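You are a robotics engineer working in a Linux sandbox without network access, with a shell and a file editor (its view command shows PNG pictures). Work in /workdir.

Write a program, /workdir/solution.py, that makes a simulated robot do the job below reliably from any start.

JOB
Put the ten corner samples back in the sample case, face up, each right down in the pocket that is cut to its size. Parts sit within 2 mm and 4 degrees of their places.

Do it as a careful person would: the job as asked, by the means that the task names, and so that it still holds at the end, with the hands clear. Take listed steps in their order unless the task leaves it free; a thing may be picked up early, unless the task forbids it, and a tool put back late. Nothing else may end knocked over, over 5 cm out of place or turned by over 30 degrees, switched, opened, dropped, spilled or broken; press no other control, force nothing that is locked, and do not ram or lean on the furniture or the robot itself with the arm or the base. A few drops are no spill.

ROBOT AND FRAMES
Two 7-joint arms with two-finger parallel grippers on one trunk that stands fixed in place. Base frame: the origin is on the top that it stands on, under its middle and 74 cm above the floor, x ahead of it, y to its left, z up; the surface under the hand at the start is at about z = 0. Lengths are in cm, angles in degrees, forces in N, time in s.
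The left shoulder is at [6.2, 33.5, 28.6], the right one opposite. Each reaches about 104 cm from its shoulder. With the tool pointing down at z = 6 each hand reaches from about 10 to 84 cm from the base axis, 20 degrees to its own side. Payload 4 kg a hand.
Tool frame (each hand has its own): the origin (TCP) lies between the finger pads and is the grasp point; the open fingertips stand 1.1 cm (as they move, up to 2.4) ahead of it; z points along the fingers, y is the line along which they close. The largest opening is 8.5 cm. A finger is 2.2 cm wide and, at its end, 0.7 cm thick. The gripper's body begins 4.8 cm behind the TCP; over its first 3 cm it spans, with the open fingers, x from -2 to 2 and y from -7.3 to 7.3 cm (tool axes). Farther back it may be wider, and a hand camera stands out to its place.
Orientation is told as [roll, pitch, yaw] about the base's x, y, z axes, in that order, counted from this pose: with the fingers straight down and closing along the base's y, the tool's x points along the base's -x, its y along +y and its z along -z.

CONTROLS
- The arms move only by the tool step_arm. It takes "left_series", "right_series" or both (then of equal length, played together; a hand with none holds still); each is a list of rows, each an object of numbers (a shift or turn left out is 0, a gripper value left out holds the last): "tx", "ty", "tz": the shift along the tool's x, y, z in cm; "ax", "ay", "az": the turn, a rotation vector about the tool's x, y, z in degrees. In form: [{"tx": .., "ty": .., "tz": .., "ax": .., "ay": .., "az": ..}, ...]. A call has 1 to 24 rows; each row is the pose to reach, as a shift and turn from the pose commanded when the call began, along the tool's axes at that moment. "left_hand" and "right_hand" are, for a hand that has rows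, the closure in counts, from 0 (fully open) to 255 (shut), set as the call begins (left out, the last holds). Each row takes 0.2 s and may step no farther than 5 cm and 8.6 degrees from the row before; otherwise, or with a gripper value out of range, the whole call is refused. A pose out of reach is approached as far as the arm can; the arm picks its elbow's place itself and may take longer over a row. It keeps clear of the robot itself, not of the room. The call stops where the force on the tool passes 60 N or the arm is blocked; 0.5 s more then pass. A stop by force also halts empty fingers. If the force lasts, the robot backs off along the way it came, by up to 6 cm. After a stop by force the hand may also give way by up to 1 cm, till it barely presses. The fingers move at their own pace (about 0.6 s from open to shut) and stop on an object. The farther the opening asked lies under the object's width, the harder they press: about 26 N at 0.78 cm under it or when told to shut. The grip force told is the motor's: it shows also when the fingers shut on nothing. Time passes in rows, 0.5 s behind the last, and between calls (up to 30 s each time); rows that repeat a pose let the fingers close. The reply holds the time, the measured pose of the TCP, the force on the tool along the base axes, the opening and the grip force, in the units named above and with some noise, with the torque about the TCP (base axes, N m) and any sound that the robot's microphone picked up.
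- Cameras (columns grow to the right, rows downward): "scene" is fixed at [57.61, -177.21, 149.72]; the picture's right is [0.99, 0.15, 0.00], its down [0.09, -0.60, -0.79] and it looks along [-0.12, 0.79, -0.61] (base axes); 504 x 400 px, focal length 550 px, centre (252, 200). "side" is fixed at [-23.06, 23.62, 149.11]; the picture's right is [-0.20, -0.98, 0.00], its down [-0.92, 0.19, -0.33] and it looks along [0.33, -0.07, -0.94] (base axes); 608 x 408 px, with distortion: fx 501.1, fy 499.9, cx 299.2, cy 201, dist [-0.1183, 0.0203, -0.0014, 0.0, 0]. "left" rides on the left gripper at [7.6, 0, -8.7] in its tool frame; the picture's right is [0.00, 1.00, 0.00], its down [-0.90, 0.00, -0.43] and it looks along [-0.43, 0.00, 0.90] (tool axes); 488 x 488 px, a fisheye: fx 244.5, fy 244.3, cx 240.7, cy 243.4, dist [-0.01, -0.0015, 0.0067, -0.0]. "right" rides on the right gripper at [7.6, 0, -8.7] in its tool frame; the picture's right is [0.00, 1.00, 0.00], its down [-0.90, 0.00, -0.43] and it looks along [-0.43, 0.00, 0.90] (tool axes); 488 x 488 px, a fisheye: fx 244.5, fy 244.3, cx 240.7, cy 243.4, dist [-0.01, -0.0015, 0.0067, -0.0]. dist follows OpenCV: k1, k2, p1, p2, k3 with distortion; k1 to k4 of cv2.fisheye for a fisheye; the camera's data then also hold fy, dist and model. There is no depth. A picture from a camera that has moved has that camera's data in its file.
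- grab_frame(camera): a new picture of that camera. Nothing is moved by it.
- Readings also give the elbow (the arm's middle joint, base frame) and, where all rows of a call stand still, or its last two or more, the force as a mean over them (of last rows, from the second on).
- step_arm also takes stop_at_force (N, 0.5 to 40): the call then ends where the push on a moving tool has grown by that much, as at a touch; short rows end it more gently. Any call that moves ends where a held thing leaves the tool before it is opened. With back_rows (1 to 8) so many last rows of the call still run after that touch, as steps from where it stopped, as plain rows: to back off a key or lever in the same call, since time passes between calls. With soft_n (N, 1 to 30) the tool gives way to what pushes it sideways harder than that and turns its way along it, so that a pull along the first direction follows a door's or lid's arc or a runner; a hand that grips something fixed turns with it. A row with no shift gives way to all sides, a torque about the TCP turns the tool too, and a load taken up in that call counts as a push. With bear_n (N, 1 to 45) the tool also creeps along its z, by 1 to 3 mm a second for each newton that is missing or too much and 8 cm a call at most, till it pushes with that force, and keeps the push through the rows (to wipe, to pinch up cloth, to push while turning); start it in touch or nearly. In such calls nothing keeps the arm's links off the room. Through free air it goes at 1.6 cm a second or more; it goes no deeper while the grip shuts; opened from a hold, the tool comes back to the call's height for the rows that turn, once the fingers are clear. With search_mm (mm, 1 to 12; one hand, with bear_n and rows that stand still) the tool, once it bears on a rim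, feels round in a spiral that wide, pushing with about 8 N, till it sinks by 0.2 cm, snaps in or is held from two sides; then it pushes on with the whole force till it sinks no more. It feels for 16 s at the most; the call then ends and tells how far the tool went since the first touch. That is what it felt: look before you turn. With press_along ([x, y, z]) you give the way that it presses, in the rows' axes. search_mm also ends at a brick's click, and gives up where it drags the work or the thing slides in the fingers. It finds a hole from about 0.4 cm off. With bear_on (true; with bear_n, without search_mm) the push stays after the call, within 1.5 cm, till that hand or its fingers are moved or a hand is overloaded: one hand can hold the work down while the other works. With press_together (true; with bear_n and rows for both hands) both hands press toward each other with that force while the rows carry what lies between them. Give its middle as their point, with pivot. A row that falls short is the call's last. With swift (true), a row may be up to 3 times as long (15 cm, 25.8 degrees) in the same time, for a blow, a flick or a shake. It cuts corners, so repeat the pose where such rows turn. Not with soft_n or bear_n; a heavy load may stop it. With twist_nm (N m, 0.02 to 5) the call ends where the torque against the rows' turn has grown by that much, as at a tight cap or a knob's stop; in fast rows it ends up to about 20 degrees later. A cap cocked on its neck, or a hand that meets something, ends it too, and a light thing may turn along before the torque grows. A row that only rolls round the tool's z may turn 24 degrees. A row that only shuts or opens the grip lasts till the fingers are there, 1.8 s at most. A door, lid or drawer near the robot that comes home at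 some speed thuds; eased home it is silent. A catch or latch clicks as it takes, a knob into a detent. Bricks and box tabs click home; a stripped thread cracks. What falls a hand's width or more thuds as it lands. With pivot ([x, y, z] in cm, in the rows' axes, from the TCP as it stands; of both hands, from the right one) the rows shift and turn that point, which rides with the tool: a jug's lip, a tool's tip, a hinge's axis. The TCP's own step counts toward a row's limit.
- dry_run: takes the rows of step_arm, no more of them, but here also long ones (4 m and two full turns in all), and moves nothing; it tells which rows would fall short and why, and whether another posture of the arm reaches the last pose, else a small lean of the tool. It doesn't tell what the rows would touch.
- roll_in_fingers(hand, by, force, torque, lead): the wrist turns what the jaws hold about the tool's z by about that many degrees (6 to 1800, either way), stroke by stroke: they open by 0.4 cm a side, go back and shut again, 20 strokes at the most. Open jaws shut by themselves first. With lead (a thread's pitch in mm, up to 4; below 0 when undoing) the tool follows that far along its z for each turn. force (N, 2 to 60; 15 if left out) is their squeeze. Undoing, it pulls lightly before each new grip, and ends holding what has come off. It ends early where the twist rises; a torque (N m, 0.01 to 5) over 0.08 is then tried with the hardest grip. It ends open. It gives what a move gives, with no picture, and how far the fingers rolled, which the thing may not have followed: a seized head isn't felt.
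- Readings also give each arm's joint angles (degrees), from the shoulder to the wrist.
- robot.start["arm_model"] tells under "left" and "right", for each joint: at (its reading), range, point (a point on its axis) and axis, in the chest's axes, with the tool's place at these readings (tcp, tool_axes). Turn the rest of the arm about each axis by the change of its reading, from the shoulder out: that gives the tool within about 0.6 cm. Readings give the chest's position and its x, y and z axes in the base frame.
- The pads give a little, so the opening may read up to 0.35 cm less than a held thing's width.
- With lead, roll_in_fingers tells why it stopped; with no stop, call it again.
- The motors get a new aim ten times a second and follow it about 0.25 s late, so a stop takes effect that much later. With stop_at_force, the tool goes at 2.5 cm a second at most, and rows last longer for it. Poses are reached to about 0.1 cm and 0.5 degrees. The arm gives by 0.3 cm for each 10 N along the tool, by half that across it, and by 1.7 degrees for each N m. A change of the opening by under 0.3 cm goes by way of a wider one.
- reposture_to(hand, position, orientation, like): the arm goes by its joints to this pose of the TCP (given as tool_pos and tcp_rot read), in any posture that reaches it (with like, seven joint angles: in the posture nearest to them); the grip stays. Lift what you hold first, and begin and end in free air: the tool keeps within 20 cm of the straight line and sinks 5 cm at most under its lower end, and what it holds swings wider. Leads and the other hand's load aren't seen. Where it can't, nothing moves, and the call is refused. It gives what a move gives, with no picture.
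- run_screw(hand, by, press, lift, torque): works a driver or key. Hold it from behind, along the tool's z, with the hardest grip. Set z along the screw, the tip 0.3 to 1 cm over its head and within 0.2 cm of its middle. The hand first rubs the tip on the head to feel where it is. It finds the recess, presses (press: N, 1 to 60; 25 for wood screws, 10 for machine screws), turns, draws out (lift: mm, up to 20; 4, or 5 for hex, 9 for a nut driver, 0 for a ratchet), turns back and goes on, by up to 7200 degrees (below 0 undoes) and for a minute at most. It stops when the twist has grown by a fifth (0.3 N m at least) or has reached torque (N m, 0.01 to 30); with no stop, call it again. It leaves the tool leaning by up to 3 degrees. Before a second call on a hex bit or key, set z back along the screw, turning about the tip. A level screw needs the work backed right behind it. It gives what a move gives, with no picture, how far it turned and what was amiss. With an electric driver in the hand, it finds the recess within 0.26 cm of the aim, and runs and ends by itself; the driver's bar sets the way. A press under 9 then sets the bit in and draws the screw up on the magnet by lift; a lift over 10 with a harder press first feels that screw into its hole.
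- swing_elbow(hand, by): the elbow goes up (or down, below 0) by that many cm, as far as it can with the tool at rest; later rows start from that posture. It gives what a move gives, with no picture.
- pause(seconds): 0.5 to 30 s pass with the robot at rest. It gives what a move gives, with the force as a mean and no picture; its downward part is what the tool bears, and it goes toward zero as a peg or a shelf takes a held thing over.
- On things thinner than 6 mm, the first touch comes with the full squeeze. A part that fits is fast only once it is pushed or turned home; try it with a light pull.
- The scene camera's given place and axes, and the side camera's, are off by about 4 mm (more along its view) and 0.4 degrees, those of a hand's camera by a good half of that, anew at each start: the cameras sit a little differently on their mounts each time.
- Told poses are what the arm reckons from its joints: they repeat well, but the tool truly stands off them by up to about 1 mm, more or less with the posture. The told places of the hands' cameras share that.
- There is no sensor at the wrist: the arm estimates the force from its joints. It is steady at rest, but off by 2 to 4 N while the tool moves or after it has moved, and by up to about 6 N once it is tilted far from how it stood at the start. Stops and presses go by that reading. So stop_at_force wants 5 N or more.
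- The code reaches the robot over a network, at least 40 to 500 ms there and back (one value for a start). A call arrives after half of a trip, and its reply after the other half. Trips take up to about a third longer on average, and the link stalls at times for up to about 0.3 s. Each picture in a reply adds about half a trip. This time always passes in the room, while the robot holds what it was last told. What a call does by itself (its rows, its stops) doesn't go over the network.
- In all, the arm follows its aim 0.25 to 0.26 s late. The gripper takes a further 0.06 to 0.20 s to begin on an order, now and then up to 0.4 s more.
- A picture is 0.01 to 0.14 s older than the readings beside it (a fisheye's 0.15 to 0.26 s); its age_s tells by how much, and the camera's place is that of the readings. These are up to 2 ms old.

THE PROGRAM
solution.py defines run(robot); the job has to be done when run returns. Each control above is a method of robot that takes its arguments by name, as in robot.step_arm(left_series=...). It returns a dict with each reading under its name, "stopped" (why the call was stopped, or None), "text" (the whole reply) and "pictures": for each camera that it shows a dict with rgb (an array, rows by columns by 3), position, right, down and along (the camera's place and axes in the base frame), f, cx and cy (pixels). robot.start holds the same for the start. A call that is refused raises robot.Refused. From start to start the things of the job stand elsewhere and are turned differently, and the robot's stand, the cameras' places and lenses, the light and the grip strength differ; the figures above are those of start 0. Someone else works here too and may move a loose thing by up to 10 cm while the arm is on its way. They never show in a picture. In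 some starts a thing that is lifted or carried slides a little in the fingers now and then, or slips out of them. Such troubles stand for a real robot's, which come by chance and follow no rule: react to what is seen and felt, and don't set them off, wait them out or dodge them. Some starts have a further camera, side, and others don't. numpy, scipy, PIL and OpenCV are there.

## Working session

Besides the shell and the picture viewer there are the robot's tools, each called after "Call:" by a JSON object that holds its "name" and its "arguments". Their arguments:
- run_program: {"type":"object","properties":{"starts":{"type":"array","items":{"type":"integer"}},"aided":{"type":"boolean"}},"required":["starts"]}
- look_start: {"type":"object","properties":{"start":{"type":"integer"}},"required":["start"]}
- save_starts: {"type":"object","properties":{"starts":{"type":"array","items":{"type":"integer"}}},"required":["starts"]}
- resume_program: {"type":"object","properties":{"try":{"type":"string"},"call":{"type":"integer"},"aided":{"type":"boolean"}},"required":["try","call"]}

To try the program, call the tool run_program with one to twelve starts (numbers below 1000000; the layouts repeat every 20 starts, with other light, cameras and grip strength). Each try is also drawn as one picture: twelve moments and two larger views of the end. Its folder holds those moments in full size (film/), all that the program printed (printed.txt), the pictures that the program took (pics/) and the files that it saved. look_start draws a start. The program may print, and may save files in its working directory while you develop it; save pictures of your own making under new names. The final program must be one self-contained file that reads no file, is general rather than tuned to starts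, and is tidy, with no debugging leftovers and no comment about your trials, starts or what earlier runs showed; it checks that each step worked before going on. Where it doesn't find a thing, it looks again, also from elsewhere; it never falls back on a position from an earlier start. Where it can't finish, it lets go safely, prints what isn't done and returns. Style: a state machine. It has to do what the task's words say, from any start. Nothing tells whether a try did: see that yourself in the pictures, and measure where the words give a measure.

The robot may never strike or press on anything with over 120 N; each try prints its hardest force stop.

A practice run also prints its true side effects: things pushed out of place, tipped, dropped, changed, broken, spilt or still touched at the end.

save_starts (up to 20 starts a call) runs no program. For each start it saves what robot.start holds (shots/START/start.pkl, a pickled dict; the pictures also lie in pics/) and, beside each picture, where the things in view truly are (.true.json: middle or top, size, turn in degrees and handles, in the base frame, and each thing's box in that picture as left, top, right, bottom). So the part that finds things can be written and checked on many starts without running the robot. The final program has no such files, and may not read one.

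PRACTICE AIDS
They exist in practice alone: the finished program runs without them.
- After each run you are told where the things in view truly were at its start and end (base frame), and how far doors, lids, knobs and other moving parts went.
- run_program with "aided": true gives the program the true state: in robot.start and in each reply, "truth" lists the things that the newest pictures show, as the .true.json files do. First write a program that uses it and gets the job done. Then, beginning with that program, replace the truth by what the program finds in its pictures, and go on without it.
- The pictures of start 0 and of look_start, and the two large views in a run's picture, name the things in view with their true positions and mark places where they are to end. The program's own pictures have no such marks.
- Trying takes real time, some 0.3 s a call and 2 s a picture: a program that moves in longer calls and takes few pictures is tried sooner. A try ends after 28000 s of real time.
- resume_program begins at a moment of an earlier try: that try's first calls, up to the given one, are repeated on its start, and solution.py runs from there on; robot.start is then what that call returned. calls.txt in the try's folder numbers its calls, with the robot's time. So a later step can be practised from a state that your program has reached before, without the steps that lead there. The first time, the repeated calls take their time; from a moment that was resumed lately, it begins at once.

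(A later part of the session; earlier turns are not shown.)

View /workdir/v/sil.png

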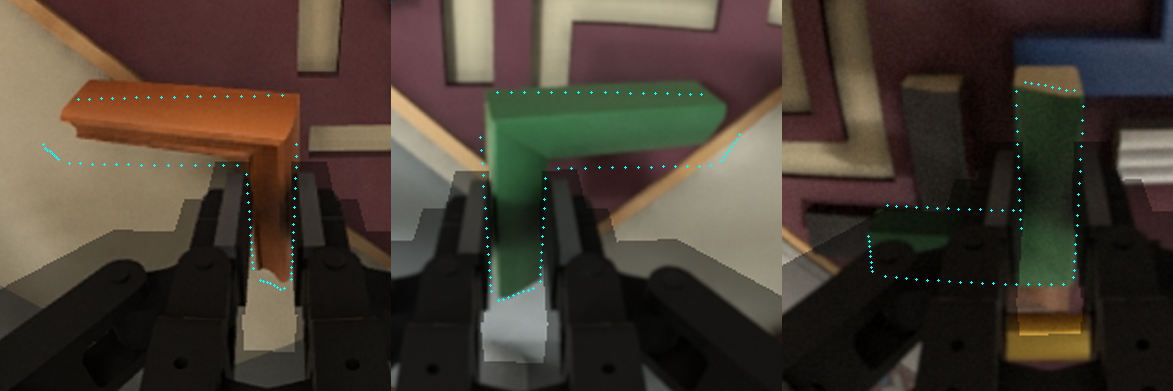

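```bash
cd /workdir && ls && wc -l src/* && cat mk.sh && cat src/a_base.py src/b_view.py
```

```text
__pycache__
bench.py
callno.py
cam.py
col.py
collect.py
dev.py
devlib.py
ed.py
ends.py
exp1.py
exp2.py
fitcase.py
ins.py
lg.sh
mk.sh
off.py
pics
runs
shots
sm.py
solution.py
src
src_009
src_013
start0
t1.py
t10.py
t11.py
t12.py
t13.py
t14.py
t15.py
t16.py
t17.py
t18.py
t19.py
t2.py
t3.py
t4.py
t5.py
t6.py
t7.py
t8.py
t9.py
v
   76 src/a_base.py
  412 src/b_view.py
  184 src/c_part.py
  205 src/d_arm.py
   90 src/e_plan.py
  502 src/f_job.py
 1469 total
#!/bin/sh
cd /workdir; if [ "$1" = final ]; then cat src/*.py > solution.py; else cat src/*.py dev.py $@ > solution.py; fi; python -m py_compile solution.py && wc -l solution.py
"""Put the ten corner samples face up into their pockets in the sample case.

The hand cameras do all the seeing. Each is first calibrated on the case. Then, sample by
sample: find it, fit its pose from two sides, grip one leg, measure how it sits in the
fingers and where its pocket is, lower it in under force control, let go and look again.

Lengths are in cm, angles in degrees, and poses are 4 x 4 matrices in the base frame.
"""
import itertools
from collections import Counter, namedtuple
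from enum import Enum, auto

import cv2
import numpy as np
from numpy.linalg import inv, norm
from scipy.ndimage import gaussian_filter1d
from scipy.optimize import least_squares, linprog
from scipy.spatial.transform import Rotation

# ---------------------------------------------------------------------------- poses


def make_pose(position=(0, 0, 0), turn=(0, 0, 0)):
    """The pose with this position and this rotation vector."""
    pose = np.eye(4)
    pose[:3, :3] = Rotation.from_rotvec(turn, degrees=True).as_matrix()
    pose[:3, 3] = position
    return pose


def level_pose(position, yaw):
    return make_pose(position, (0, 0, yaw))


def turn_of(pose):
    return Rotation.from_matrix(pose[:3, :3]).as_rotvec(degrees=True)


def yaw_of(pose):
    return np.degrees(np.arctan2(pose[1, 0] - pose[0, 1], pose[0, 0] + pose[1, 1]))


def tilt_of(pose):
    return np.degrees(np.arccos(np.clip(pose[2, 2], -1, 1)))


def apply(pose, points):
    return np.asarray(points, float) @ pose[:3, :3].T + pose[:3, 3]


def raised(pose, height):
    return make_pose((0, 0, height)) @ pose


def flat(pose):
    """The pose laid level on the table."""
    return level_pose((*pose[:2, 3], 0), yaw_of(pose))


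def wrap(angle):
    return (angle + 180) % 360 - 180


def unit(vectors):
    return vectors / (norm(vectors, axis=-1, keepdims=True) + 1e-12)


def lattice(xs, ys, zs):
    return np.array(list(itertools.product(xs, ys, zs)), float)


def at_height(points, z):
    points = np.asarray(points, float)
    return np.concatenate([points, np.full(points.shape[:-1] + (1,), z)], axis=-1)


# ---------------------------------------------------------------------------- the things

BOARD_TOP = 0.9
BOARD_HALF = (16.5, 44.0)
CASE_HALF = (14.2, 17.2)
LINING_HALF = (13.4, 16.4)
POCKET_FLOOR = 1.9
POCKET_RIM = 2.4
CASE_TOP = 2.6
POCKET_PLAY = 0.06  # on each side
POCKET_WALL = 1.5   # from one sample to the next
LEAFLET_HALF = 21.0
LEAFLET_HEIGHT = 29.7
LEAFLET = make_pose((17.3, 0, 0), (0, 26.8, 0))  # the middle of its foot, behind the board, and its lean

# Mouldings, as (part of the width from the outer side, height).
CUSHION = ((0, 1.4), (.12, 1.66), (.3, 1.9), (.5, 2.0), (.7, 1.9), (.88, 1.66), (1, 1.4))
REEDED = ((0, 1.55), (.07, 1.72), (.17, 1.8), (.33, 1.6), (.5, 1.8), (.67, 1.6), (.83, 1.8),
          (.93, 1.72), (1, 1.55))
FLAT = ((0, 1.6), (.06, 1.7), (.94, 1.7), (1, 1.6))
BEVEL = ((0, 2.0), (.07, 2.1), (.2, 2.08), (.55, 1.72), (1, 1.4))
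OGEE = ((0, 1.82), (.1, 2.03), (.22, 2.08), (.5, 1.75), (.78, 1.55), (.9, 1.62), (1, 1.45))


def corner_outline(length, width, margin=0.0):
    low, high, inner = -margin, length + margin, width + margin
    return np.array([(low, low), (high, low), (high, inner), (inner, inner), (inner, high), (low, high)])


def box_outline(half):
    return np.array([(-1, -1), (1, -1), (1, 1), (-1, 1)]) * half


class Sample(namedtuple("Sample", "name length width moulding")):
    """A corner sample. Its frame is under its outer corner, with the legs along x and y."""

    @property
    def height(self):
        return max(z for _, z in self.moulding)

    @property
    def ridge(self):
        """How far from its outer side a leg is highest."""
        return self.width * max(self.moulding, key=lambda point: point[1])[0]

    @property
    def middle(self):
        """The centre of mass."""
        offset = (self.length ** 2 + (self.length - self.width) * self.width) / (4 * self.length - 2 * self.width)
        return np.array([offset, offset, self.height / 2])

    def outline(self, margin=0.0):
        return corner_outline(self.length, self.width, margin)

    def face(self):
        """The face's part of a leg's cross section."""
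        return np.array(self.moulding) * (self.width, 1)

    def section(self):
        """A leg's cross section, from the outer foot over the face to the inner foot."""
        return np.array([(0, 0), *self.face(), (self.width, 0)])

    def legs(self, section=None):
        """The corner points of each leg, or of a part of its cross section."""
        section = self.section() if section is None else section
        leg = np.array([(x, y, z) for y, z in section for x in (y, self.length)])
        return leg, leg[:, [1, 0, 2]]

    def headroom(self, points):
        """How far the nearest of these points is above the face."""
        below = np.interp(points[:, :2].min(1), *self.face().T, left=0, right=0)
        return (points[:, 2] - below * (points[:, :2].max(1) <= self.length)).min()


SHORT_ROW = (Sample("red", 7.2, 2.8, CUSHION), Sample("white", 7.2, 2.45, REEDED),
             Sample("blue", 7.2, 2.1, FLAT), Sample("green", 7.2, 1.75, BEVEL),
             Sample("cherry", 7.2, 1.4, OGEE))
LONG_ROW = (Sample("gilt", 8.8, 3.0, OGEE), Sample("walnut", 8.8, 2.65, CUSHION),
            Sample("black", 8.8, 2.3, BEVEL), Sample("oak", 8.8, 1.95, FLAT),
            Sample("silver", 8.8, 1.6, REEDED))
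SAMPLES = [sample for pair in zip(SHORT_ROW, LONG_ROW) for sample in pair]  # the leaflet's order


def row_seats(row, x):
    seats, y = {}, 15.22
    for sample in row:
        seats[sample] = level_pose((x, y, POCKET_FLOOR), -135)
        y -= (sample.width + POCKET_WALL) * np.sqrt(2)
    return seats


# Each sample's place in the case's frame, which is on the table under the case's middle.
SEATS = {**row_seats(SHORT_ROW, -6.79), **row_seats(LONG_ROW, 5.61)}

Box = namedtuple("Box", "pose low high")


def sample_boxes(sample, pose):
    return [Box(pose, (0, 0, 0), (*size, sample.height))
            for size in ((sample.length, sample.width), (sample.width, sample.length))]


def outline_points(outline, spacing, off_corners=0.4):
    """Points along an anticlockwise outline, with the ways along and out."""
    points, ways = [], []
    for start, end in zip(outline, np.roll(outline, -1, axis=0)):
        length, way = norm(end - start), unit(end - start)
        for distance in np.linspace(off_corners, length - off_corners, max(3, int(length / spacing))):
            points.append(start + distance * way)
            ways.append(way)
    along = at_height(ways, 0)
    return at_height(points, 0), along, np.cross(along, (0, 0, 1))


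def ground_under(points, boxes):
    """The height of what lies under each of these points. Boxes that reach far above a point don't count."""
    heights = np.zeros(len(points))
    for pose, low, high in boxes:
        local = apply(inv(pose), points)
        under = ((local > low) & (local < high))[:, :2].all(1) & (local[:, 2] > high[2] - 1.3)
        heights = np.maximum(heights, under * apply(pose, at_height(local[:, :2], high[2]))[:, 2])
    return heights


def settled(sample, pose, boxes):
    """The pose in which the sample comes to rest from this one: with its middle as low as the boxes allow."""
    foot = sample.middle * (1, 1, 0)
    edge = outline_points(sample.outline(-0.1), 0.3, 0)[0]
    terms = np.c_[np.ones(len(edge)), (edge - foot)[:, :2]]
    z, along_x, along_y = linprog((1, 0, 0), -terms, -ground_under(apply(pose, edge), boxes), bounds=(None, None)).x
    return (level_pose((*apply(pose, foot)[:2], z), yaw_of(pose))
            @ make_pose(turn=np.degrees((along_y, -along_x, 0))) @ make_pose(-foot))


# ---------------------------------------------------------------------------- pictures

# What things look like beside the work board: the mean and the spread of their tones.
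TONES = {
    "board": ((0.00, 0.00, 0.00), (0.25, 0.025, 0.035)),
    "table": ((-0.10, -0.07, 0.09), (0.22, 0.03, 0.035)),
    "lining": ((-0.85, 0.38, 0.14), (0.25, 0.05, 0.05)),
    "pocket": ((-0.10, 0.02, -0.08), (0.30, 0.03, 0.04)),
    "raw wood": ((-0.10, 0.10, -0.19), (0.35, 0.05, 0.06)),
    "red": ((-0.50, 0.74, 0.06), (0.25, 0.16, 0.05)),
    "white": ((0.20, -0.04, 0.09), (0.15, 0.025, 0.03)),
    "blue": ((-0.60, -0.33, 0.51), (0.30, 0.10, 0.13)),
    "green": ((-0.50, -0.45, -0.21), (0.30, 0.10, 0.10)),
    "cherry": ((-0.55, 0.52, -0.36), (0.30, 0.10, 0.10)),
    "gilt": ((-0.30, 0.19, -0.72), (0.35, 0.07, 0.14)),
    "walnut": ((-0.65, 0.23, -0.08), (0.25, 0.07, 0.07)),
    "black": ((-0.95, -0.03, 0.10), (0.28, 0.04, 0.05)),
    "oak": ((-0.35, 0.23, -0.36), (0.25, 0.04, 0.05)),
}
SCAN_STEP = 0.5  # pixels

# Edges that a picture shows: points of a model, where they were seen, and the way across.
Edges = namedtuple("Edges", "view points pixels normals")


def tone_of(rgb):
    """Brightness, red against green and blue against green, all logarithmic."""
    red, green, blue = np.moveaxis(np.log(rgb + 8.0), -1, 0)
    return np.stack([(red + green + blue) / 3, red - green, blue - green], axis=-1)


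def blur(image, sigma):
    return cv2.GaussianBlur(np.asarray(image, np.float32), (0, 0), sigma)


def read(image, pixels):
    """The image's values at an array of pixels; 0 outside it."""
    if not pixels.size:
        return np.zeros(pixels.shape[:-1] + image.shape[2:])
    rows = pixels.reshape(-1, pixels.shape[-2], 2).astype(np.float32)
    values = cv2.remap(image, rows, None, cv2.INTER_LINEAR)
    return values.reshape(pixels.shape[:-1] + image.shape[2:])


def fill(image, polygon, value):
    cv2.fillPoly(image, [np.round(polygon * 16).astype(np.int32)], float(value), shift=4)


def likeness(tone, name):
    """The chance that each of these tones belongs to the named thing."""
    def density(thing):
        mean, spread = np.array(TONES[thing], np.float32)
        return (1 + np.square((tone - mean) / spread).sum(-1) / 6) ** -4.5 / spread.prod()

    return density(name) / (sum(density(thing) for thing in TONES) + 1.0)


class View:
    """A picture from a hand's fisheye camera."""

    def __init__(self, picture, arm, board=None):
        self.picture = picture
        self.arm = arm
        axes = Rotation.from_matrix(np.c_[picture["right"], picture["down"], picture["along"]])
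        self.told = make_pose(picture["position"], axes.as_rotvec(degrees=True))
        self.rgb = np.asarray(picture["rgb"], np.float32)
        self.clear = self.past_the_gripper(arm.pose, arm.opening)
        self.tone = tone_of(blur(self.rgb, 0.8))
        self.paints = {}
        self.cast = self.board_tone(board)
        self.tone -= self.cast

    @property
    def camera(self):
        return self.told @ self.arm.mount

    def project(self, points, camera=None):
        picture = self.picture
        local = apply(inv(self.camera if camera is None else camera), points)
        radius = norm(local[..., :2], axis=-1) + 1e-9
        angle = np.arctan2(radius, local[..., 2])
        bent = angle * np.polyval([*picture["dist"][::-1], 1], angle ** 2)
        return (local[..., :2] * (bent / radius)[..., None] * (picture["f"], picture["fy"])
                + (picture["cx"], picture["cy"]))

    def cover(self, pose, solids):
        """An image that is 1 where these convex solids, put at this pose, appear."""
        image = np.zeros(self.rgb.shape[:2], np.float32)
        for solid in solids:
            pixels = self.project(apply(pose, solid)).astype(np.float32)
            fill(image, cv2.convexHull(pixels)[:, 0], 1)
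        return image

    def past_the_gripper(self, tool, opening):
        """An image that is 1 where neither the gripper nor the lens's rim is in the way."""
        half, tip = opening / 2, fingertip(opening)
        solids = [lattice((-2, 2.3), np.linspace(-7, 7, 9), (-6.7, -9))]
        for side in (1, -1):
            pad = lattice((-1.1, 1.2), half + np.array([-0.05, 1.0]), (tip + 0.1, tip - 4))
            finger = lattice((-1.1, 1.2), half + np.array([0.7, 1.6]), (tip - 2, tip - 4))
            links = np.r_[lattice((-1.5, 1.5), half + np.array([0.1, 3]), [tip - 3.8]),
                          lattice((-2, 2.2), (0.2, 6.8 + half / 4), [-7.5]), [(1.2, 6.4 + half / 4, -4.2)]]
            solids += [solid * (1, side, 1) for solid in (pad, finger, links)]
        rows, columns = np.indices(self.rgb.shape[:2])
        inside = np.hypot(rows - self.picture["cy"], columns - self.picture["cx"]) < self.picture["f"]
        return inside * (1 - self.cover(tool, solids))

    def board_tone(self, board):
        """The work board's tone in this picture, judged by the board and the table around it."""
        if board is None:
            return np.r_[np.percentile(self.tone[self.clear > 0, 0], 70), 0.07, -0.17]
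        steps = np.arange(-24, 25.0)
        places = lattice(steps, steps, [0]) + self.camera[:3, 3] * (1, 1, 0)
        pixels = self.project(places)
        local = apply(inv(board), places)[:, :2]
        on_board = (abs(local) < BOARD_HALF).all(1)
        tones = read(self.tone, pixels) - np.outer(~on_board, TONES["table"][0])
        beside_case = (local[:, 0] < -CASE_HALF[0] - 2) | (abs(local[:, 1]) > CASE_HALF[1] + 2)
        tones = tones[beside_case & (read(self.clear, pixels) > 0.99)]
        if len(tones) < 30:
            return self.board_tone(None)
        tones = tones[tones[:, 1] < np.percentile(tones[:, 1], 15) + 0.15]  # nothing as red as the lining
        return np.r_[np.percentile(tones[:, 0], 60), np.median(tones[:, 1:], axis=0)]

    def scan(self, points, along, outward, reach):
        """Lines of pixels across edges, running outward: their middles, ways and pixels."""
        middles = self.project(points)
        tangents = unit(self.project(points + 0.01 * along) - middles)
        normals = tangents[:, ::-1] * (1, -1)
        normals *= np.sign(((self.project(points + 0.01 * outward) - middles) * normals).sum(1))[:, None]
        offsets = np.arange(-reach, reach + 0.01, SCAN_STEP)
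        lines = (middles[:, None, None] + offsets[:, None, None] * normals[:, None, None]
                 + np.arange(-2, 3)[:, None] * tangents[:, None, None])
        return middles, normals, lines


class Plan:
    """A picture redrawn as from straight above, for what lies at one height near a place."""

    def __init__(self, view, centre, half, cell, height):
        self.cell = cell
        steps = np.arange(-half, half + cell / 2, cell)
        self.places = np.stack(np.meshgrid(steps, steps), axis=-1) + centre[:2]
        pixels = view.project(at_height(self.places, height))
        self.seen = read(view.clear, pixels) > 0.99
        self.tone = read(view.tone, pixels)
        self.pixels = pixels

    def stencil(self, outline, radius):
        """A small image, reaching this far from its middle, that is 1 inside the outline."""
        middle = int(radius / self.cell)
        image = np.zeros((3 * (2 * middle + 1),) * 2, np.float32)
        fill(image, 3 * (outline[:, :2] / self.cell + middle) + 1, 1)
        return cv2.resize(image, None, fx=1 / 3, fy=1 / 3, interpolation=cv2.INTER_AREA)

    @staticmethod
    def match(image, stencil):
        return cv2.filter2D(np.asarray(image, np.float32), -1, stencil, borderType=cv2.BORDER_CONSTANT)


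def peaks(curves, reach):
    """Each curve's highest value within reach of its middle, and its offset in pixels."""
    middle, span = curves.shape[1] // 2, int(reach / SCAN_STEP)
    best = middle - span + curves[:, middle - span:middle + span + 1].argmax(1)
    before, top, after = (curves[np.arange(len(curves)), best + k] for k in (-1, 0, 1))
    is_peak = (top > before) & (top > after)
    between = 0.5 * (before - after) / np.minimum(before - 2 * top + after, -1e-9)
    return top * is_peak, (best - middle + between * is_peak) * SCAN_STEP


def misfit(edges, pose, mount=None):
    """How many pixels each edge is off if its model is at this pose."""
    return np.concatenate([
        ((view.project(apply(pose, points), None if mount is None else view.told @ mount) - pixels)
         * normals).sum(1) for view, points, pixels, normals in edges])


def soften(errors, scale):
    """Errors in units of scale, with the large ones weighing little."""
    return np.sign(errors) * np.sqrt(np.log1p(np.square(errors / scale)))


class Belief:
    """An expected pose, and how far the true one may be off along and about a frame's axes."""

    def __init__(self, pose, spread, frame):
        self.pose, self.spread, self.frame = pose, np.array(spread, float), frame

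    def at(self, change):
        step = change * self.spread
        return self.frame @ make_pose(step[:3], step[3:]) @ inv(self.frame) @ self.pose

    def fit(self, edges, change, scale):
        """The change, in units of the spread, that best explains these edges."""
        def errors(trial):
            return np.r_[soften(misfit(edges, self.at(trial)), scale), trial]

        return least_squares(errors, change, max_nfev=15).x


# ---------------------------------------------------------------------------- seeing the case


def spot_case(view, expected_yaw=0, leeway=180):
    """The case's rough pose in this picture, and how well it matches (up to 1)."""
    plan = Plan(view, view.camera[:3, 3], 60, 0.4, POCKET_RIM)
    lining = (2 * likeness(plan.tone, "lining") - 1) * plan.seen

    def best_at(yaw):
        turn = level_pose((0, 0, 0), yaw)

        def stencil(outline, pose=np.eye(4)):
            return plan.stencil(apply(turn @ pose, at_height(outline, 0)), 25)

        pockets = sum(stencil(sample.outline(), seat) for sample, seat in SEATS.items())
        cloth = stencil(box_outline(LINING_HALF)) - pockets
        rest = stencil(box_outline(np.add(CASE_HALF, 1.5))) - cloth
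        scores = plan.match(lining, (cloth / cloth.sum() - rest / rest.sum()) / 2)
        return scores.max(), yaw, plan.places.reshape(-1, 2)[scores.argmax()]

    _, yaw, _ = max(best_at(expected_yaw + more) for more in range(-leeway, leeway, 6))
    score, yaw, place = max(best_at(yaw + more) for more in range(-3, 4))
    return level_pose((*place, 0), yaw), score


def pocket_edges(view, case, empty, reach, hidden=0):
    """The borders between the lining and the pale floors of the empty pockets."""
    outlines = [apply(SEATS[sample], at_height(sample.outline(POCKET_PLAY), 0))[:, :2] for sample in empty]
    points, along, outward = map(np.concatenate, zip(*(outline_points(o, 0.6) for o in outlines)))
    wall_shows = ((points - (inv(case) @ view.camera)[:3, 3]) * outward).sum(1) > 0
    points[:, 2] = np.where(wall_shows, POCKET_FLOOR, POCKET_RIM)
    turn = case[:3, :3].T
    middles, normals, lines = view.scan(apply(case, points), along @ turn, outward @ turn, reach + 3)
    rgb = read(view.rgb, lines).mean(2) * np.exp([-view.cast[1], 0, -view.cast[2]])
    pale = rgb @ (-0.35, 1, -0.45)  # about 0 on the lining, lit or shaded
    drop, offsets = peaks(-gaussian_filter1d(pale, 1.5, axis=1, order=1), reach)
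    found = (drop > 0.008 * rgb.mean((1, 2))) & (read(view.clear * (1 - hidden), lines).min((1, 2)) > 0.99)
    pixels = middles + offsets[:, None] * normals
    return Edges(view, points[found], pixels[found], normals[found])


def fit_case(view, rough, empty, hidden=0):
    """The case's exact pose in this picture."""
    belief = Belief(rough, (0.5, 0.5, 0.05, 0.08, 0.08, 1.5), raised(rough, POCKET_RIM))
    change = np.zeros(6)
    for reach, scale in ((7, 2.0), (3.5, 1.0), (2, 0.4)):
        edges = [pocket_edges(view, belief.at(change), empty, reach, hidden)]
        change = belief.fit(edges, change, scale)
    return belief.at(change)


def fit_mount(views, cases):
    """How the camera truly sits, from its pictures of the empty case, and the case's pose."""
    edges = [pocket_edges(view, case, SAMPLES, 2) for view, case in zip(views, cases)]

    def unpack(x):
        return level_pose((x[6], x[7], 0), x[8]), make_pose(x[:3], x[3:6])

    def errors(x):
        return np.r_[0.2 * soften(misfit(edges, *unpack(x)), 1.0), x[:6] / 0.25]

    guess = np.r_[np.zeros(6), cases[0][:2, 3], yaw_of(cases[0])]
    return unpack(least_squares(errors, guess).x)


def spot_leaflet(views, board):
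    """The leaflet's pose, slid along the board till its four columns of red drawings match."""
    ys = np.arange(-32, 32, 0.25)
    points = apply(board @ LEAFLET, lattice([0], ys, (5, 6, 7, 8, 18, 19, 20, 21))).reshape(len(ys), -1, 3)
    red = sum(read(view.tone[..., 1] * view.clear, view.project(points)).sum(1) for view in views)
    seen = sum(read(view.clear, view.project(points)).sum(1) for view in views)

    def match(shift):
        return sum(abs(ys - shift - middle) < 3.5 for middle in (-15.3, -5.1, 5.1, 15.3)) @ (red / (seen + 1))

    return board @ LEAFLET @ make_pose((0, max(np.arange(-9, 9, 0.25), key=match), 0))
```

```bash
cd /workdir && cat src/c_part.py
```

```text
# ---------------------------------------------------------------------------- seeing the samples

Sighting = namedtuple("Sighting", "score pose")


def leaflet_solids():
    """The leaflet's face in strips, which stay convex in a fisheye's picture."""
    cuts = np.linspace(-LEAFLET_HALF, LEAFLET_HALF, 8)
    return [lattice([0], ends, np.linspace(0, LEAFLET_HEIGHT, 4)) for ends in zip(cuts, cuts[1:])]


def paint(view, sample):
    """An image of how much each pixel looks like the sample's finish, from 0 to 1."""
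    if sample not in view.paints:
        if sample.name == "silver":
            chance = grey_stripes(view)
        elif sample.name == "white":
            chance = np.maximum(0.8 * grey_stripes(view), likeness(view.tone, "white"))
        elif sample.name == "black":
            chance = likeness(without_gleams(view), "black")
        else:
            chance = likeness(view.tone, sample.name)
        view.paints[sample] = (chance * view.clear).astype(np.float32)
    return view.paints[sample]


def disc(radius):
    return cv2.getStructuringElement(cv2.MORPH_ELLIPSE, (2 * int(radius) + 1,) * 2)


def without_gleams(view):
    """The picture's tones with narrow highlights taken out."""
    tone = view.tone.copy()
    tone[..., 0] = cv2.morphologyEx(tone[..., 0], cv2.MORPH_OPEN, disc(view.picture["f"] / view.camera[2, 3]))
    return tone


def grey_stripes(view):
    """The reeded samples are as grey as the table, and are told from it by their stripes."""
    brightness = tone_of(view.rgb)[..., 0]
    ripple = abs(blur(brightness, 0.9) - blur(brightness, 1.8))
    grain = np.median(ripple[view.clear > 0])
    striped = np.clip(2 * blur(np.clip((ripple - 2 * grain) / (2 * grain + 0.008), 0, 1), 1.5) - 0.2, 0, 1)
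    striped = cv2.erode(cv2.dilate(striped, disc(1)), disc(3))
    grey = 1 / (1 + np.square((view.tone[..., 1:] - (-0.04, 0.11)) / 0.11).sum(-1) ** 2)
    return striped * grey * np.clip(4 * (blur(view.tone[..., 0], 1.5) + 1.0), 0, 1)


def spot_sample(view, sample, leaflet, centre, half, apart):
    """The likeliest level poses of the sample near a place in this picture, the best first."""
    height = centre[2]
    plan = Plan(view, centre, half + 8, 0.25, height)
    shown = view.clear * (1 - view.cover(leaflet, leaflet_solids()))
    seen, chance = read(shown, plan.pixels), read(blur(paint(view, sample) * shown, 0.8), plan.pixels)
    poses = [level_pose((0, 0, height), yaw) @ make_pose(-sample.middle) for yaw in range(0, 360, 8)]
    scores = []
    for pose in poses:
        inside, near, far = (plan.stencil(apply(pose, at_height(sample.outline(margin), 0)), 9)
                             for margin in (0, 0.5, 1.3))
        ring = (far - near) / (far - near).sum()
        around = plan.match(chance + 0.3 * (1 - seen), ring)
        scores.append(plan.match(chance, inside / inside.sum()) - 1.3 * around)
    scores = np.array(scores)
    scores[:, norm(plan.places - centre[:2], axis=-1) > half] = -1
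    sightings = []
    for _ in range(4):
        turn, row, column = np.unravel_index(scores.argmax(), scores.shape)
        place = plan.places[row, column]
        sightings.append(Sighting(scores[turn, row, column], make_pose((*place, 0)) @ poses[turn]))
        scores[:, norm(plan.places - place, axis=-1) < apart] = -1
    return sightings


def finished_part(sample):
    """The part of the cross section that shows the finish. Silver sides mirror what is beside them."""
    return sample.face() if sample.name == "silver" else sample.section()


def outline_in(view, sample, pose):
    """Points on the outline of the sample's finish as the camera sees it, with the ways along and out."""
    section, face = finished_part(sample), sample.face()
    rows = []
    for axes in ([0, 1, 2], [1, 0, 2]):
        eye = (inv(pose) @ view.camera)[axes, 3]
        bearing = np.arctan2(section[:, 0] - eye[1], eye[2] - section[:, 1])
        leg = []
        for index, out in ((bearing.argmin(), -1), (bearing.argmax(), 1)):
            y, z = section[index]
            leg += [((x, y, z), (1, 0, 0), (0, out, 0)) for x in np.arange(y + 0.35, sample.length - 0.25, 0.4)]
        for y in np.linspace(0.25, sample.width - 0.25, 8):
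            before, z, after = np.interp(y + np.array([-0.25, 0, 0.25]), *face.T)
            leg.append(((sample.length, y, (before + 2 * z + after) / 4), (0, 0.5, after - before), (1, 0, 0)))
        rows.append(np.array(leg)[..., axes])
    points, along, outward = np.concatenate(rows).transpose(1, 0, 2)
    turn = pose[:3, :3].T
    return points, along @ turn, outward @ turn


def outline_scan(view, sample, pose, reach):
    """Across the expected outline: how much each offset looks like the sample's edge."""
    points, along, outward = outline_in(view, sample, pose)
    middles, normals, lines = view.scan(apply(pose, points), along, outward, reach + 4)
    probes = middles[:, None] + np.array([-3, 0, 3, 5])[:, None] * normals[:, None]
    itself = view.cover(pose, sample.legs(finished_part(sample)))
    shows = (read(view.clear, probes).min(1) > 0.99) & (read(itself, probes)[:, -1] < 0.5)
    chance = read(paint(view, sample), lines[shows]).mean(2)
    rgb = read(view.rgb, lines[shows]).mean(2)
    change = gaussian_filter1d(rgb, 1.5, axis=1, order=1) / (gaussian_filter1d(rgb, 8, axis=1) + 15)
    shade = change.mean(-1, keepdims=True)
    sharpness = norm(shade + 2.5 * (change - shade), axis=-1)
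    ending = -gaussian_filter1d(chance, 5, axis=1, order=1) * 12.5
    merit = np.tanh(sharpness / 0.06) * (0.25 + np.clip(ending, 0, 1)) + 0.5 * ending
    return Edges(view, points[shows], middles[shows], normals[shows]), merit, sharpness


def search_pose(views, sample, belief, change, reach, rng):
    """Try many poses around the present one, and close in on the one whose outline fits best."""
    edges, merits, _ = zip(*(outline_scan(view, sample, belief.at(change), reach) for view in views))
    merit = np.concatenate(merits)
    if len(merit) < 10:
        return change
    slopes = np.array([misfit(edges, belief.at(change + 0.01 * axis)) for axis in np.eye(6)]) * 100
    spread = inv(np.eye(6) + slopes @ slopes.T / len(merit) * (2.5 / reach) ** 2)
    step = np.zeros(6)
    for smoothing in (0.6, 0.45, 0.3, 0.2, 0.15, 0.1, 0.1):
        table = gaussian_filter1d(merit, smoothing * reach, axis=1)
        trials = rng.multivariate_normal(step, spread, 1500)
        columns = np.rint(trials @ slopes / SCAN_STEP + merit.shape[1] // 2).astype(int)
        scores = table[np.arange(len(table)), columns.clip(0, merit.shape[1] - 1)].mean(1)
        best = trials[np.argsort(scores - 0.003 * np.square(change + trials).sum(1))[-75:]]
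        step, spread = best.mean(0), 1.5 * np.cov(best.T)
    return change + step


def fit_sample(views, sample, belief, least_points=40):
    """The sample's exact pose in these pictures, scored by the share of its outline that is seen."""
    rng = np.random.default_rng(0)
    change = np.zeros(6)
    for reach in (16, 7):
        change = search_pose(views, sample, belief, change, reach, rng)
    for reach, scale in ((3, 1.5), (2, 0.8)):
        edges, total = [], 0
        for view in views:
            expected, merit, sharpness = outline_scan(view, sample, belief.at(change), reach + 4)
            strength, offsets = peaks(sharpness, reach)
            found = (strength > 0.015) & (peaks(merit, reach + 2)[0] > 0.2)
            pixels = expected.pixels + offsets[:, None] * expected.normals
            edges.append(Edges(view, expected.points[found], pixels[found], expected.normals[found]))
            total += max(len(found), least_points)
        change = belief.fit(edges, change, scale)
    pose = belief.at(change)
    return Sighting((abs(misfit(edges, pose)) < 1.2).sum() / total, pose)


def fit_lying(views, sample, rough, boxes):
    """The fit of a sample near this pose: at rest on the boxes, unless another pose is clearly better."""
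    def fit(pose, spread):
        return fit_sample(views, sample, Belief(pose, spread, pose @ make_pose(sample.middle)))

    free = fit(rough, (0.5, 0.5, 0.6, 7, 7, 5))
    resting = fit(settled(sample, free.pose, boxes), (0.4, 0.4, 0.08, 1, 1, 4))
    sunk = apply(resting.pose, sample.middle)[2] - apply(free.pose, sample.middle)[2]
    return free if free.score > resting.score + 0.07 + 0.2 * max(0, sunk) else resting


def measure_sample(views, sample, leaflet, near, boxes):
    """The best fit of the sample in these pictures, within a hand's span of a place."""
    rough = [sighting for view in views for sighting in spot_sample(view, sample, leaflet, near, 14, 1.0)]
    least = max(sighting.score for sighting in rough) - 0.25
    return max((fit_lying(views, sample, pose, boxes) for score, pose in rough if score > least),
               key=lambda sighting: sighting.score)


def fit_held(view, sample, gripped, pads):
    """The fit of a held sample: as it was gripped, unless it has clearly slid or tipped between the pads."""
    def fit(pose, spread):
        return fit_sample([view], sample, Belief(pose, spread, pads), least_points=20)

    unmoved = fit(gripped, (0.1, 0.04, 0.05, 0.5, 0.8, 0.25))
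    tipped = [pads @ make_pose(turn=(0, angle, 0)) @ inv(pads) @ gripped for angle in (0, -7, 7, -14, 14)]
    moved = max((fit(pose, (0.3, 0.04, 0.2, 0.5, 3, 0.25)) for pose in tipped), key=lambda sighting: sighting.score)
    return moved if moved.score > unmoved.score + 0.08 else unmoved
```

```bash
cd /workdir && cat src/d_arm.py src/e_plan.py
```

```text
# ---------------------------------------------------------------------------- arms

FINGERS_DOWN = np.diag([-1.0, 1.0, -1.0, 1.0])
FULL_OPENING = 8.5
CAMERA = (7.6, 0, -8.7)     # in the tool's frame
WRIST = (0, 0, -31.0)
WRIST_REACH = (25.2, 71.5)  # from the shoulder, within the elbow's range
MAX_ROWS = 24
ROW_SHIFT = 4.0
ROW_TURN = 7.5


class Setback(Exception):
    """A step did not work."""


def tool_pose(position, yaw):
    return level_pose(position, yaw) @ FINGERS_DOWN


def tool_yaw(pose):
    return yaw_of(pose @ FINGERS_DOWN)


def fingertip(opening):
    """How far the fingertips stand ahead of the TCP."""
    return np.interp(opening, (1.5, 3, 5, 7, FULL_OPENING), (2.4, 2.33, 2.05, 1.6, 1.1))


def gap(a, b):
    """Distance and angle between two poses."""
    between = inv(a) @ b
    return norm(between[:3, 3]), norm(turn_of(between))


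def straight(start, goal, shift=ROW_SHIFT):
    """The poses, a row apart, on the shortest way from start to goal."""
    distance, angle = gap(start, goal)
    count = int(max(1, np.ceil(distance / shift), np.ceil(angle / ROW_TURN)))
    between = inv(start) @ goal
    return [start @ make_pose(between[:3, 3] * part, turn_of(between) * part)
            for part in np.arange(1, count + 1) / count]


class Arm:
    """One arm with its gripper and its camera."""

    def __init__(self, robot, side):
        self.robot = robot
        self.side = side
        self.sign = 1 if side == "left" else -1
        self.reply = robot.start
        joints = np.array(robot.start["arm_model"][side]["point"])
        self.shoulder = robot.start["chest position"] + np.r_[joints[0, :2], joints[1, 2]]
        self.mount = np.eye(4)  # how the camera truly sits, seen from its told place

    def reading(self, name):
        return self.reply[f"{self.side}_{name}"]

    @property
    def pose(self):
        turn = Rotation.from_euler("xyz", self.reading("tcp_rot"), degrees=True)
        return make_pose(self.reading("tool_pos"), turn.as_rotvec(degrees=True)) @ FINGERS_DOWN

    @property
    def opening(self):
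        return self.reading("gripper_width")

    def look(self, board):
        picture = self.robot.grab_frame(camera=self.side)["pictures"][self.side]
        return View(picture, self, board)

    def bearing(self, position):
        dx, dy = (position - self.shoulder)[:2]
        return np.degrees(np.arctan2(dy, dx))

    def twist(self, pose):
        """About how far the last joint is turned: 0 with the camera away from the shoulder."""
        return wrap(tool_yaw(pose) - self.bearing(apply(pose, WRIST)) + 180)

    def twist_now(self):
        joints = self.reading("joint angles")
        rough = -self.sign * (joints[6] + joints[4] * np.cos(np.radians(joints[5])))
        return rough + wrap(self.twist(self.pose) - rough)

    def upright(self, position, twist):
        """The pose with the fingers straight down at this position and twist."""
        return tool_pose(position, twist + self.bearing(position) - 180)

    def brought_to(self, pose, position):
        """The pose moved to this position and turned with the shoulder, which keeps its twist."""
        turn = self.bearing(position) - self.bearing(pose[:3, 3])
        return self.within_reach(level_pose(position, turn) @ make_pose(-pose[:3, 3]) @ pose)

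    def strain(self, pose):
        """0 for a pose that is easy to reach, more near the joints' limits, and endless past them."""
        reach, twist = norm(apply(pose, WRIST) - self.shoulder), abs(self.twist(pose))
        if twist > 152 or not WRIST_REACH[0] <= reach <= WRIST_REACH[1]:
            return np.inf
        return 0.2 * max(0, reach - 65) + 0.03 * max(0, twist - 125)

    def within_reach(self, pose):
        """The pose, shifted level toward or away from the shoulder as far as it must be."""
        wrist = apply(pose, WRIST) - self.shoulder
        near, far = np.sqrt(np.maximum(np.square(WRIST_REACH) - wrist[2] ** 2, 15.0 ** 2))
        radius = norm(wrist[:2])
        shift = unit(wrist[:2]) * (np.clip(radius, near, far) - radius)
        return make_pose((*shift, 0)) @ pose

    def route(self, stops):
        """The poses from here through these stops."""
        twists = [self.twist_now()] + [self.twist(stop) for stop in stops]
        return [pose for leg in zip([self.pose] + stops, stops, twists) for pose in self.swing(*leg)]

    def swing(self, start, goal, twist):
        """The poses from start, at this twist, to goal, turning the way that the wrist can."""
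        ends = start, goal
        bearings = [self.bearing(apply(end, WRIST)) for end in ends]
        yaw = self.twist(goal) - twist + bearings[1] - bearings[0]
        leans = [turn_of(end @ inv(tool_pose((0, 0, 0), tool_yaw(end)))) for end in ends]
        shift, lean = goal[:3, 3] - start[:3, 3], leans[1] - leans[0]
        count = int(np.ceil(max(norm(shift) / ROW_SHIFT, (abs(yaw) + norm(lean)) / ROW_TURN, 1)))
        way = [make_pose(start[:3, 3] + shift * part, leans[0] + lean * part)
               @ tool_pose((0, 0, 0), tool_yaw(start) + yaw * part)
               for part in np.arange(1, count) / count]
        return [self.within_reach(pose) for pose in way] + [goal]

    def series(self, poses):
        """The rows for these poses. Their rotation vectors run on past half a turn."""
        rows, turn = [], np.zeros(3)
        for pose in poses:
            step = inv(self.pose) @ pose
            alike = turn_of(step) - np.outer((0, 360), unit(turn_of(step)))
            turn = alike[norm(alike - turn, axis=1).argmin()]
            rows.append(dict(zip(("tx", "ty", "tz", "ax", "ay", "az"), np.r_[step[:3, 3], turn].tolist())))
        return {f"{self.side}_series": rows}

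    def can_visit(self, stops):
        """Whether the robot finds that the arm can go through these stops."""
        way = self.route(stops)
        stride = len(way) // (MAX_ROWS - len(stops)) + 1
        rows = [pose for count, pose in enumerate(way, 1)
                if count % stride == 0 or any(pose is stop for stop in stops)]
        return "fall short" not in self.robot.dry_run(**self.series(rows))["text"]

    def leaning_to(self, places):
        """Poses that put the shut fingertips on these places, with the least lean that reaches them all."""
        yaw = tool_yaw(self.upright(places[0], np.clip(self.twist_now(), -130, 130)))
        axis = np.cross((0, 0, 1), unit((places[0] - self.shoulder) * (1, 1, 0)))
        for lean in sorted(range(-24, 25, 3), key=abs):
            poses = [make_pose(place, lean * axis) @ tool_pose((0, 0, fingertip(0)), yaw) for place in places]
            if all(np.isfinite(self.strain(pose)) for pose in poses):
                return poses
        raise Setback(f"the {self.side} arm cannot reach there")

    def step(self, poses, **options):
        """One call of step_arm. Tells whether it ran to its end."""
        self.reply = self.robot.step_arm(**self.series(poses), **options)
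        return not self.reply["stopped"]

    def follow(self, way, shift=ROW_SHIFT, **options):
        """Go through these poses and come to rest. Tells whether nothing stopped the arm."""
        rows = []
        for start, goal in zip([self.pose] + way, way + way[-1:]):
            rows += straight(start, goal, shift)
        while rows:
            lead = straight(self.pose, rows[0])
            if len(lead) > 4:
                return False
            rows = lead + rows[1:]
            if not self.step(rows[:MAX_ROWS], **options):
                return False
            rows = rows[MAX_ROWS:]
        return True

    def is_at(self, goal):
        distance, angle = gap(self.pose, goal)
        return distance < 1 and angle < 3

    def line_up(self, position):
        """Correct the TCP's position by its readings. The coarser turns are left alone."""
        for _ in range(5):
            miss = position - self.pose[:3, 3]
            if norm(miss * (1, 1, 0.2)) < 0.04:
                break
            self.step([make_pose(0.8 * miss) @ self.pose] * 2)

    def rise(self, height):
        self.follow([raised(self.pose, height)], 1.0)

    def touch_down(self, depth, shift):
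        """Go straight down in rows of this length, this far at the most, till the tool touches something."""
        self.follow([raised(self.pose, -depth)], shift, stop_at_force=5)

    def take_posture(self, joints):
        """Bring the joints near these angles, with the tool ending where it is."""
        if abs(np.subtract(joints, self.reading("joint angles"))).max() > 15:
            self.reply = self.robot.reposture_to(hand=self.side, position=self.reading("tool_pos"),
                                                 orientation=self.reading("tcp_rot"), like=joints)

    def set_fingers(self, opening):
        counts = np.interp(opening, (0, 1.8, 5.24, FULL_OPENING), (255, 200, 100, 0))
        self.step([self.pose], **{f"{self.side}_hand": int(round(counts))})


# ---------------------------------------------------------------------------- room for the hand

TIP_HEIGHT = 0.7     # of the fingertips over a held sample's foot, so that they clear the pocket's rim
CARRY_HEIGHT = 5.6   # of a held sample's foot: just over the samples in the case
TRAVEL_HEIGHT = 7.5  # of the TCP, at the least
APPROACH = 4.5       # the last stretch to a grip, which is felt for
SHUT_TIPS = lattice(np.linspace(-1.1, 1.1, 23), np.linspace(-0.7, 0.7, 15), [fingertip(0)])

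Grip = namedtuple("Grip", "cost leg tool opening")  # with the tool's pose in the sample's frame


def furniture_boxes(board, case, leaflet, arms):
    table = Box(np.eye(4), (-200, -200, -50), (200, 200, 0))
    camera_post = Box(np.eye(4), (-15, -5, 0), (2.5, 5, 18))
    return [table, camera_post,
            Box(leaflet, (0, -LEAFLET_HALF - 1, 0), (15, LEAFLET_HALF + 1, LEAFLET_HEIGHT)),
            Box(board, np.negative((*BOARD_HALF, 1)), (*BOARD_HALF, BOARD_TOP)),
            Box(case, np.negative((*CASE_HALF, 1)), (*CASE_HALF, POCKET_RIM)),
            *(Box(make_pose(arm.shoulder), (-5, -5, -30), (5, 5, 5)) for arm in arms)]


def hand_points(opening):
    """Points on the fingers, and with a margin around the gripper, its camera and the wrist."""
    half, tip = opening / 2, fingertip(opening)
    finger = np.r_[lattice((-1.1, 0, 1.1), half + np.array([0, 0.75]), tip - np.arange(0, 3.6, 0.7)),
                   lattice((-2, 2), half + np.array([0.5, 2]), [tip - 3.8])]
    return np.r_[finger, finger * (1, -1, 1),
                 lattice((-3, 0, 3), (-8, -4, 0, 4, 8), (-4.5, -9)),
                 lattice((6, 11), (-3.5, 0, 3.5), (-7.5, -14)),
                 lattice((-5, 0, 5), (-5, 0, 5), (-14, -20, -26, -32))]


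def clearance(points, boxes):
    """The least distance from these points to these boxes; below 0 if one is inside."""
    least = np.inf
    for pose, low, high in boxes:
        local = apply(inv(pose), points)
        beyond = np.maximum(low - local, local - high)
        least = min(least, (norm(np.maximum(beyond, 0), axis=1) + np.minimum(beyond.max(1), 0)).min())
    return least


def grip_pose(sample, leg=0, facing=0, along=1.9, lean=0):
    """The tool's pose on a sample, across one leg and this far along it from the other."""
    place = (sample.width + along, sample.width / 2)[::1 - 2 * leg]
    height = TIP_HEIGHT + 1.1 * abs(np.sin(np.radians(lean)))
    return (tool_pose((*place, height), 90 * leg + facing) @ make_pose(turn=(0, lean, 0))
            @ make_pose((0, 0, -fingertip(sample.width))))


def squared(sample, held):
    """A sample's pose in the tool's frame once the pads have centred its leg and turned it their way."""
    across = held[:3, abs(held[1, :2]).argmax()]
    pads = make_pose((0, 0, fingertip(sample.width)))
    pose = pads @ make_pose(turn=np.degrees(np.cross(across, (0, np.sign(across[1]), 0)))) @ inv(pads) @ held
    pose[1, 3] = -np.sign(across[1]) * sample.width / 2
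    return pose


def possible_grips(arm, sample, pose, boxes):
    """The grips that this arm has room for. Best is upright, near the corner, with the camera facing it."""
    boxes = boxes + sample_boxes(sample, pose)
    for leg, facing, along, lean in itertools.product((0, 1), (0, 180), (1.9, 2.7, 3.5), range(-36, 37, 6)):
        tool = grip_pose(sample, leg, facing, along, lean)
        strain = max(arm.strain(pose @ tool), arm.strain(pose @ raised(tool, APPROACH)))
        for spare in (2.5, 1.6, 0.9, 0.6) if np.isfinite(strain) else ():
            room = clearance(apply(pose @ tool, hand_points(sample.width + spare)), boxes)
            if room > 0:
                cost = facing / 180 + 0.4 * along + 0.05 * abs(lean) - 0.3 * spare + 5 * max(0, 0.5 - room)
                yield Grip(cost + strain, leg, tool, sample.width + spare)


def grips_for(arm, grips, goal):
    """Those grips with which the arm can put the sample at goal, the best first."""
    rated = [grip._replace(cost=grip.cost + arm.strain(goal @ grip.tool)) for grip in grips]
    return sorted((grip for grip in rated if np.isfinite(grip.cost)), key=lambda grip: grip.cost)


def free_spots(sample, near, board, boxes):
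    """Poses at which the sample can lie flat with room around it, the nearest first."""
    places = np.r_[lattice((-9, -4.5, 0, 4.5, 9), (-37, -33, -29, -25, 25, 29, 33, 37), [BOARD_TOP]),
                   lattice((-9, 0, 9), (-54, 54), [0])]
    outline = outline_points(sample.outline(2.0), 1.0)[0] + (0, 0, 0.5)
    for place in sorted(apply(board, places), key=lambda place: norm(place - near)):
        for yaw in range(0, 360, 30):
            spot = level_pose(place, yaw) @ make_pose(sample.middle * (-1, -1, 0))
            if clearance(apply(spot, np.r_[outline, [sample.middle]]), boxes) > 0.45:
                yield spot
```

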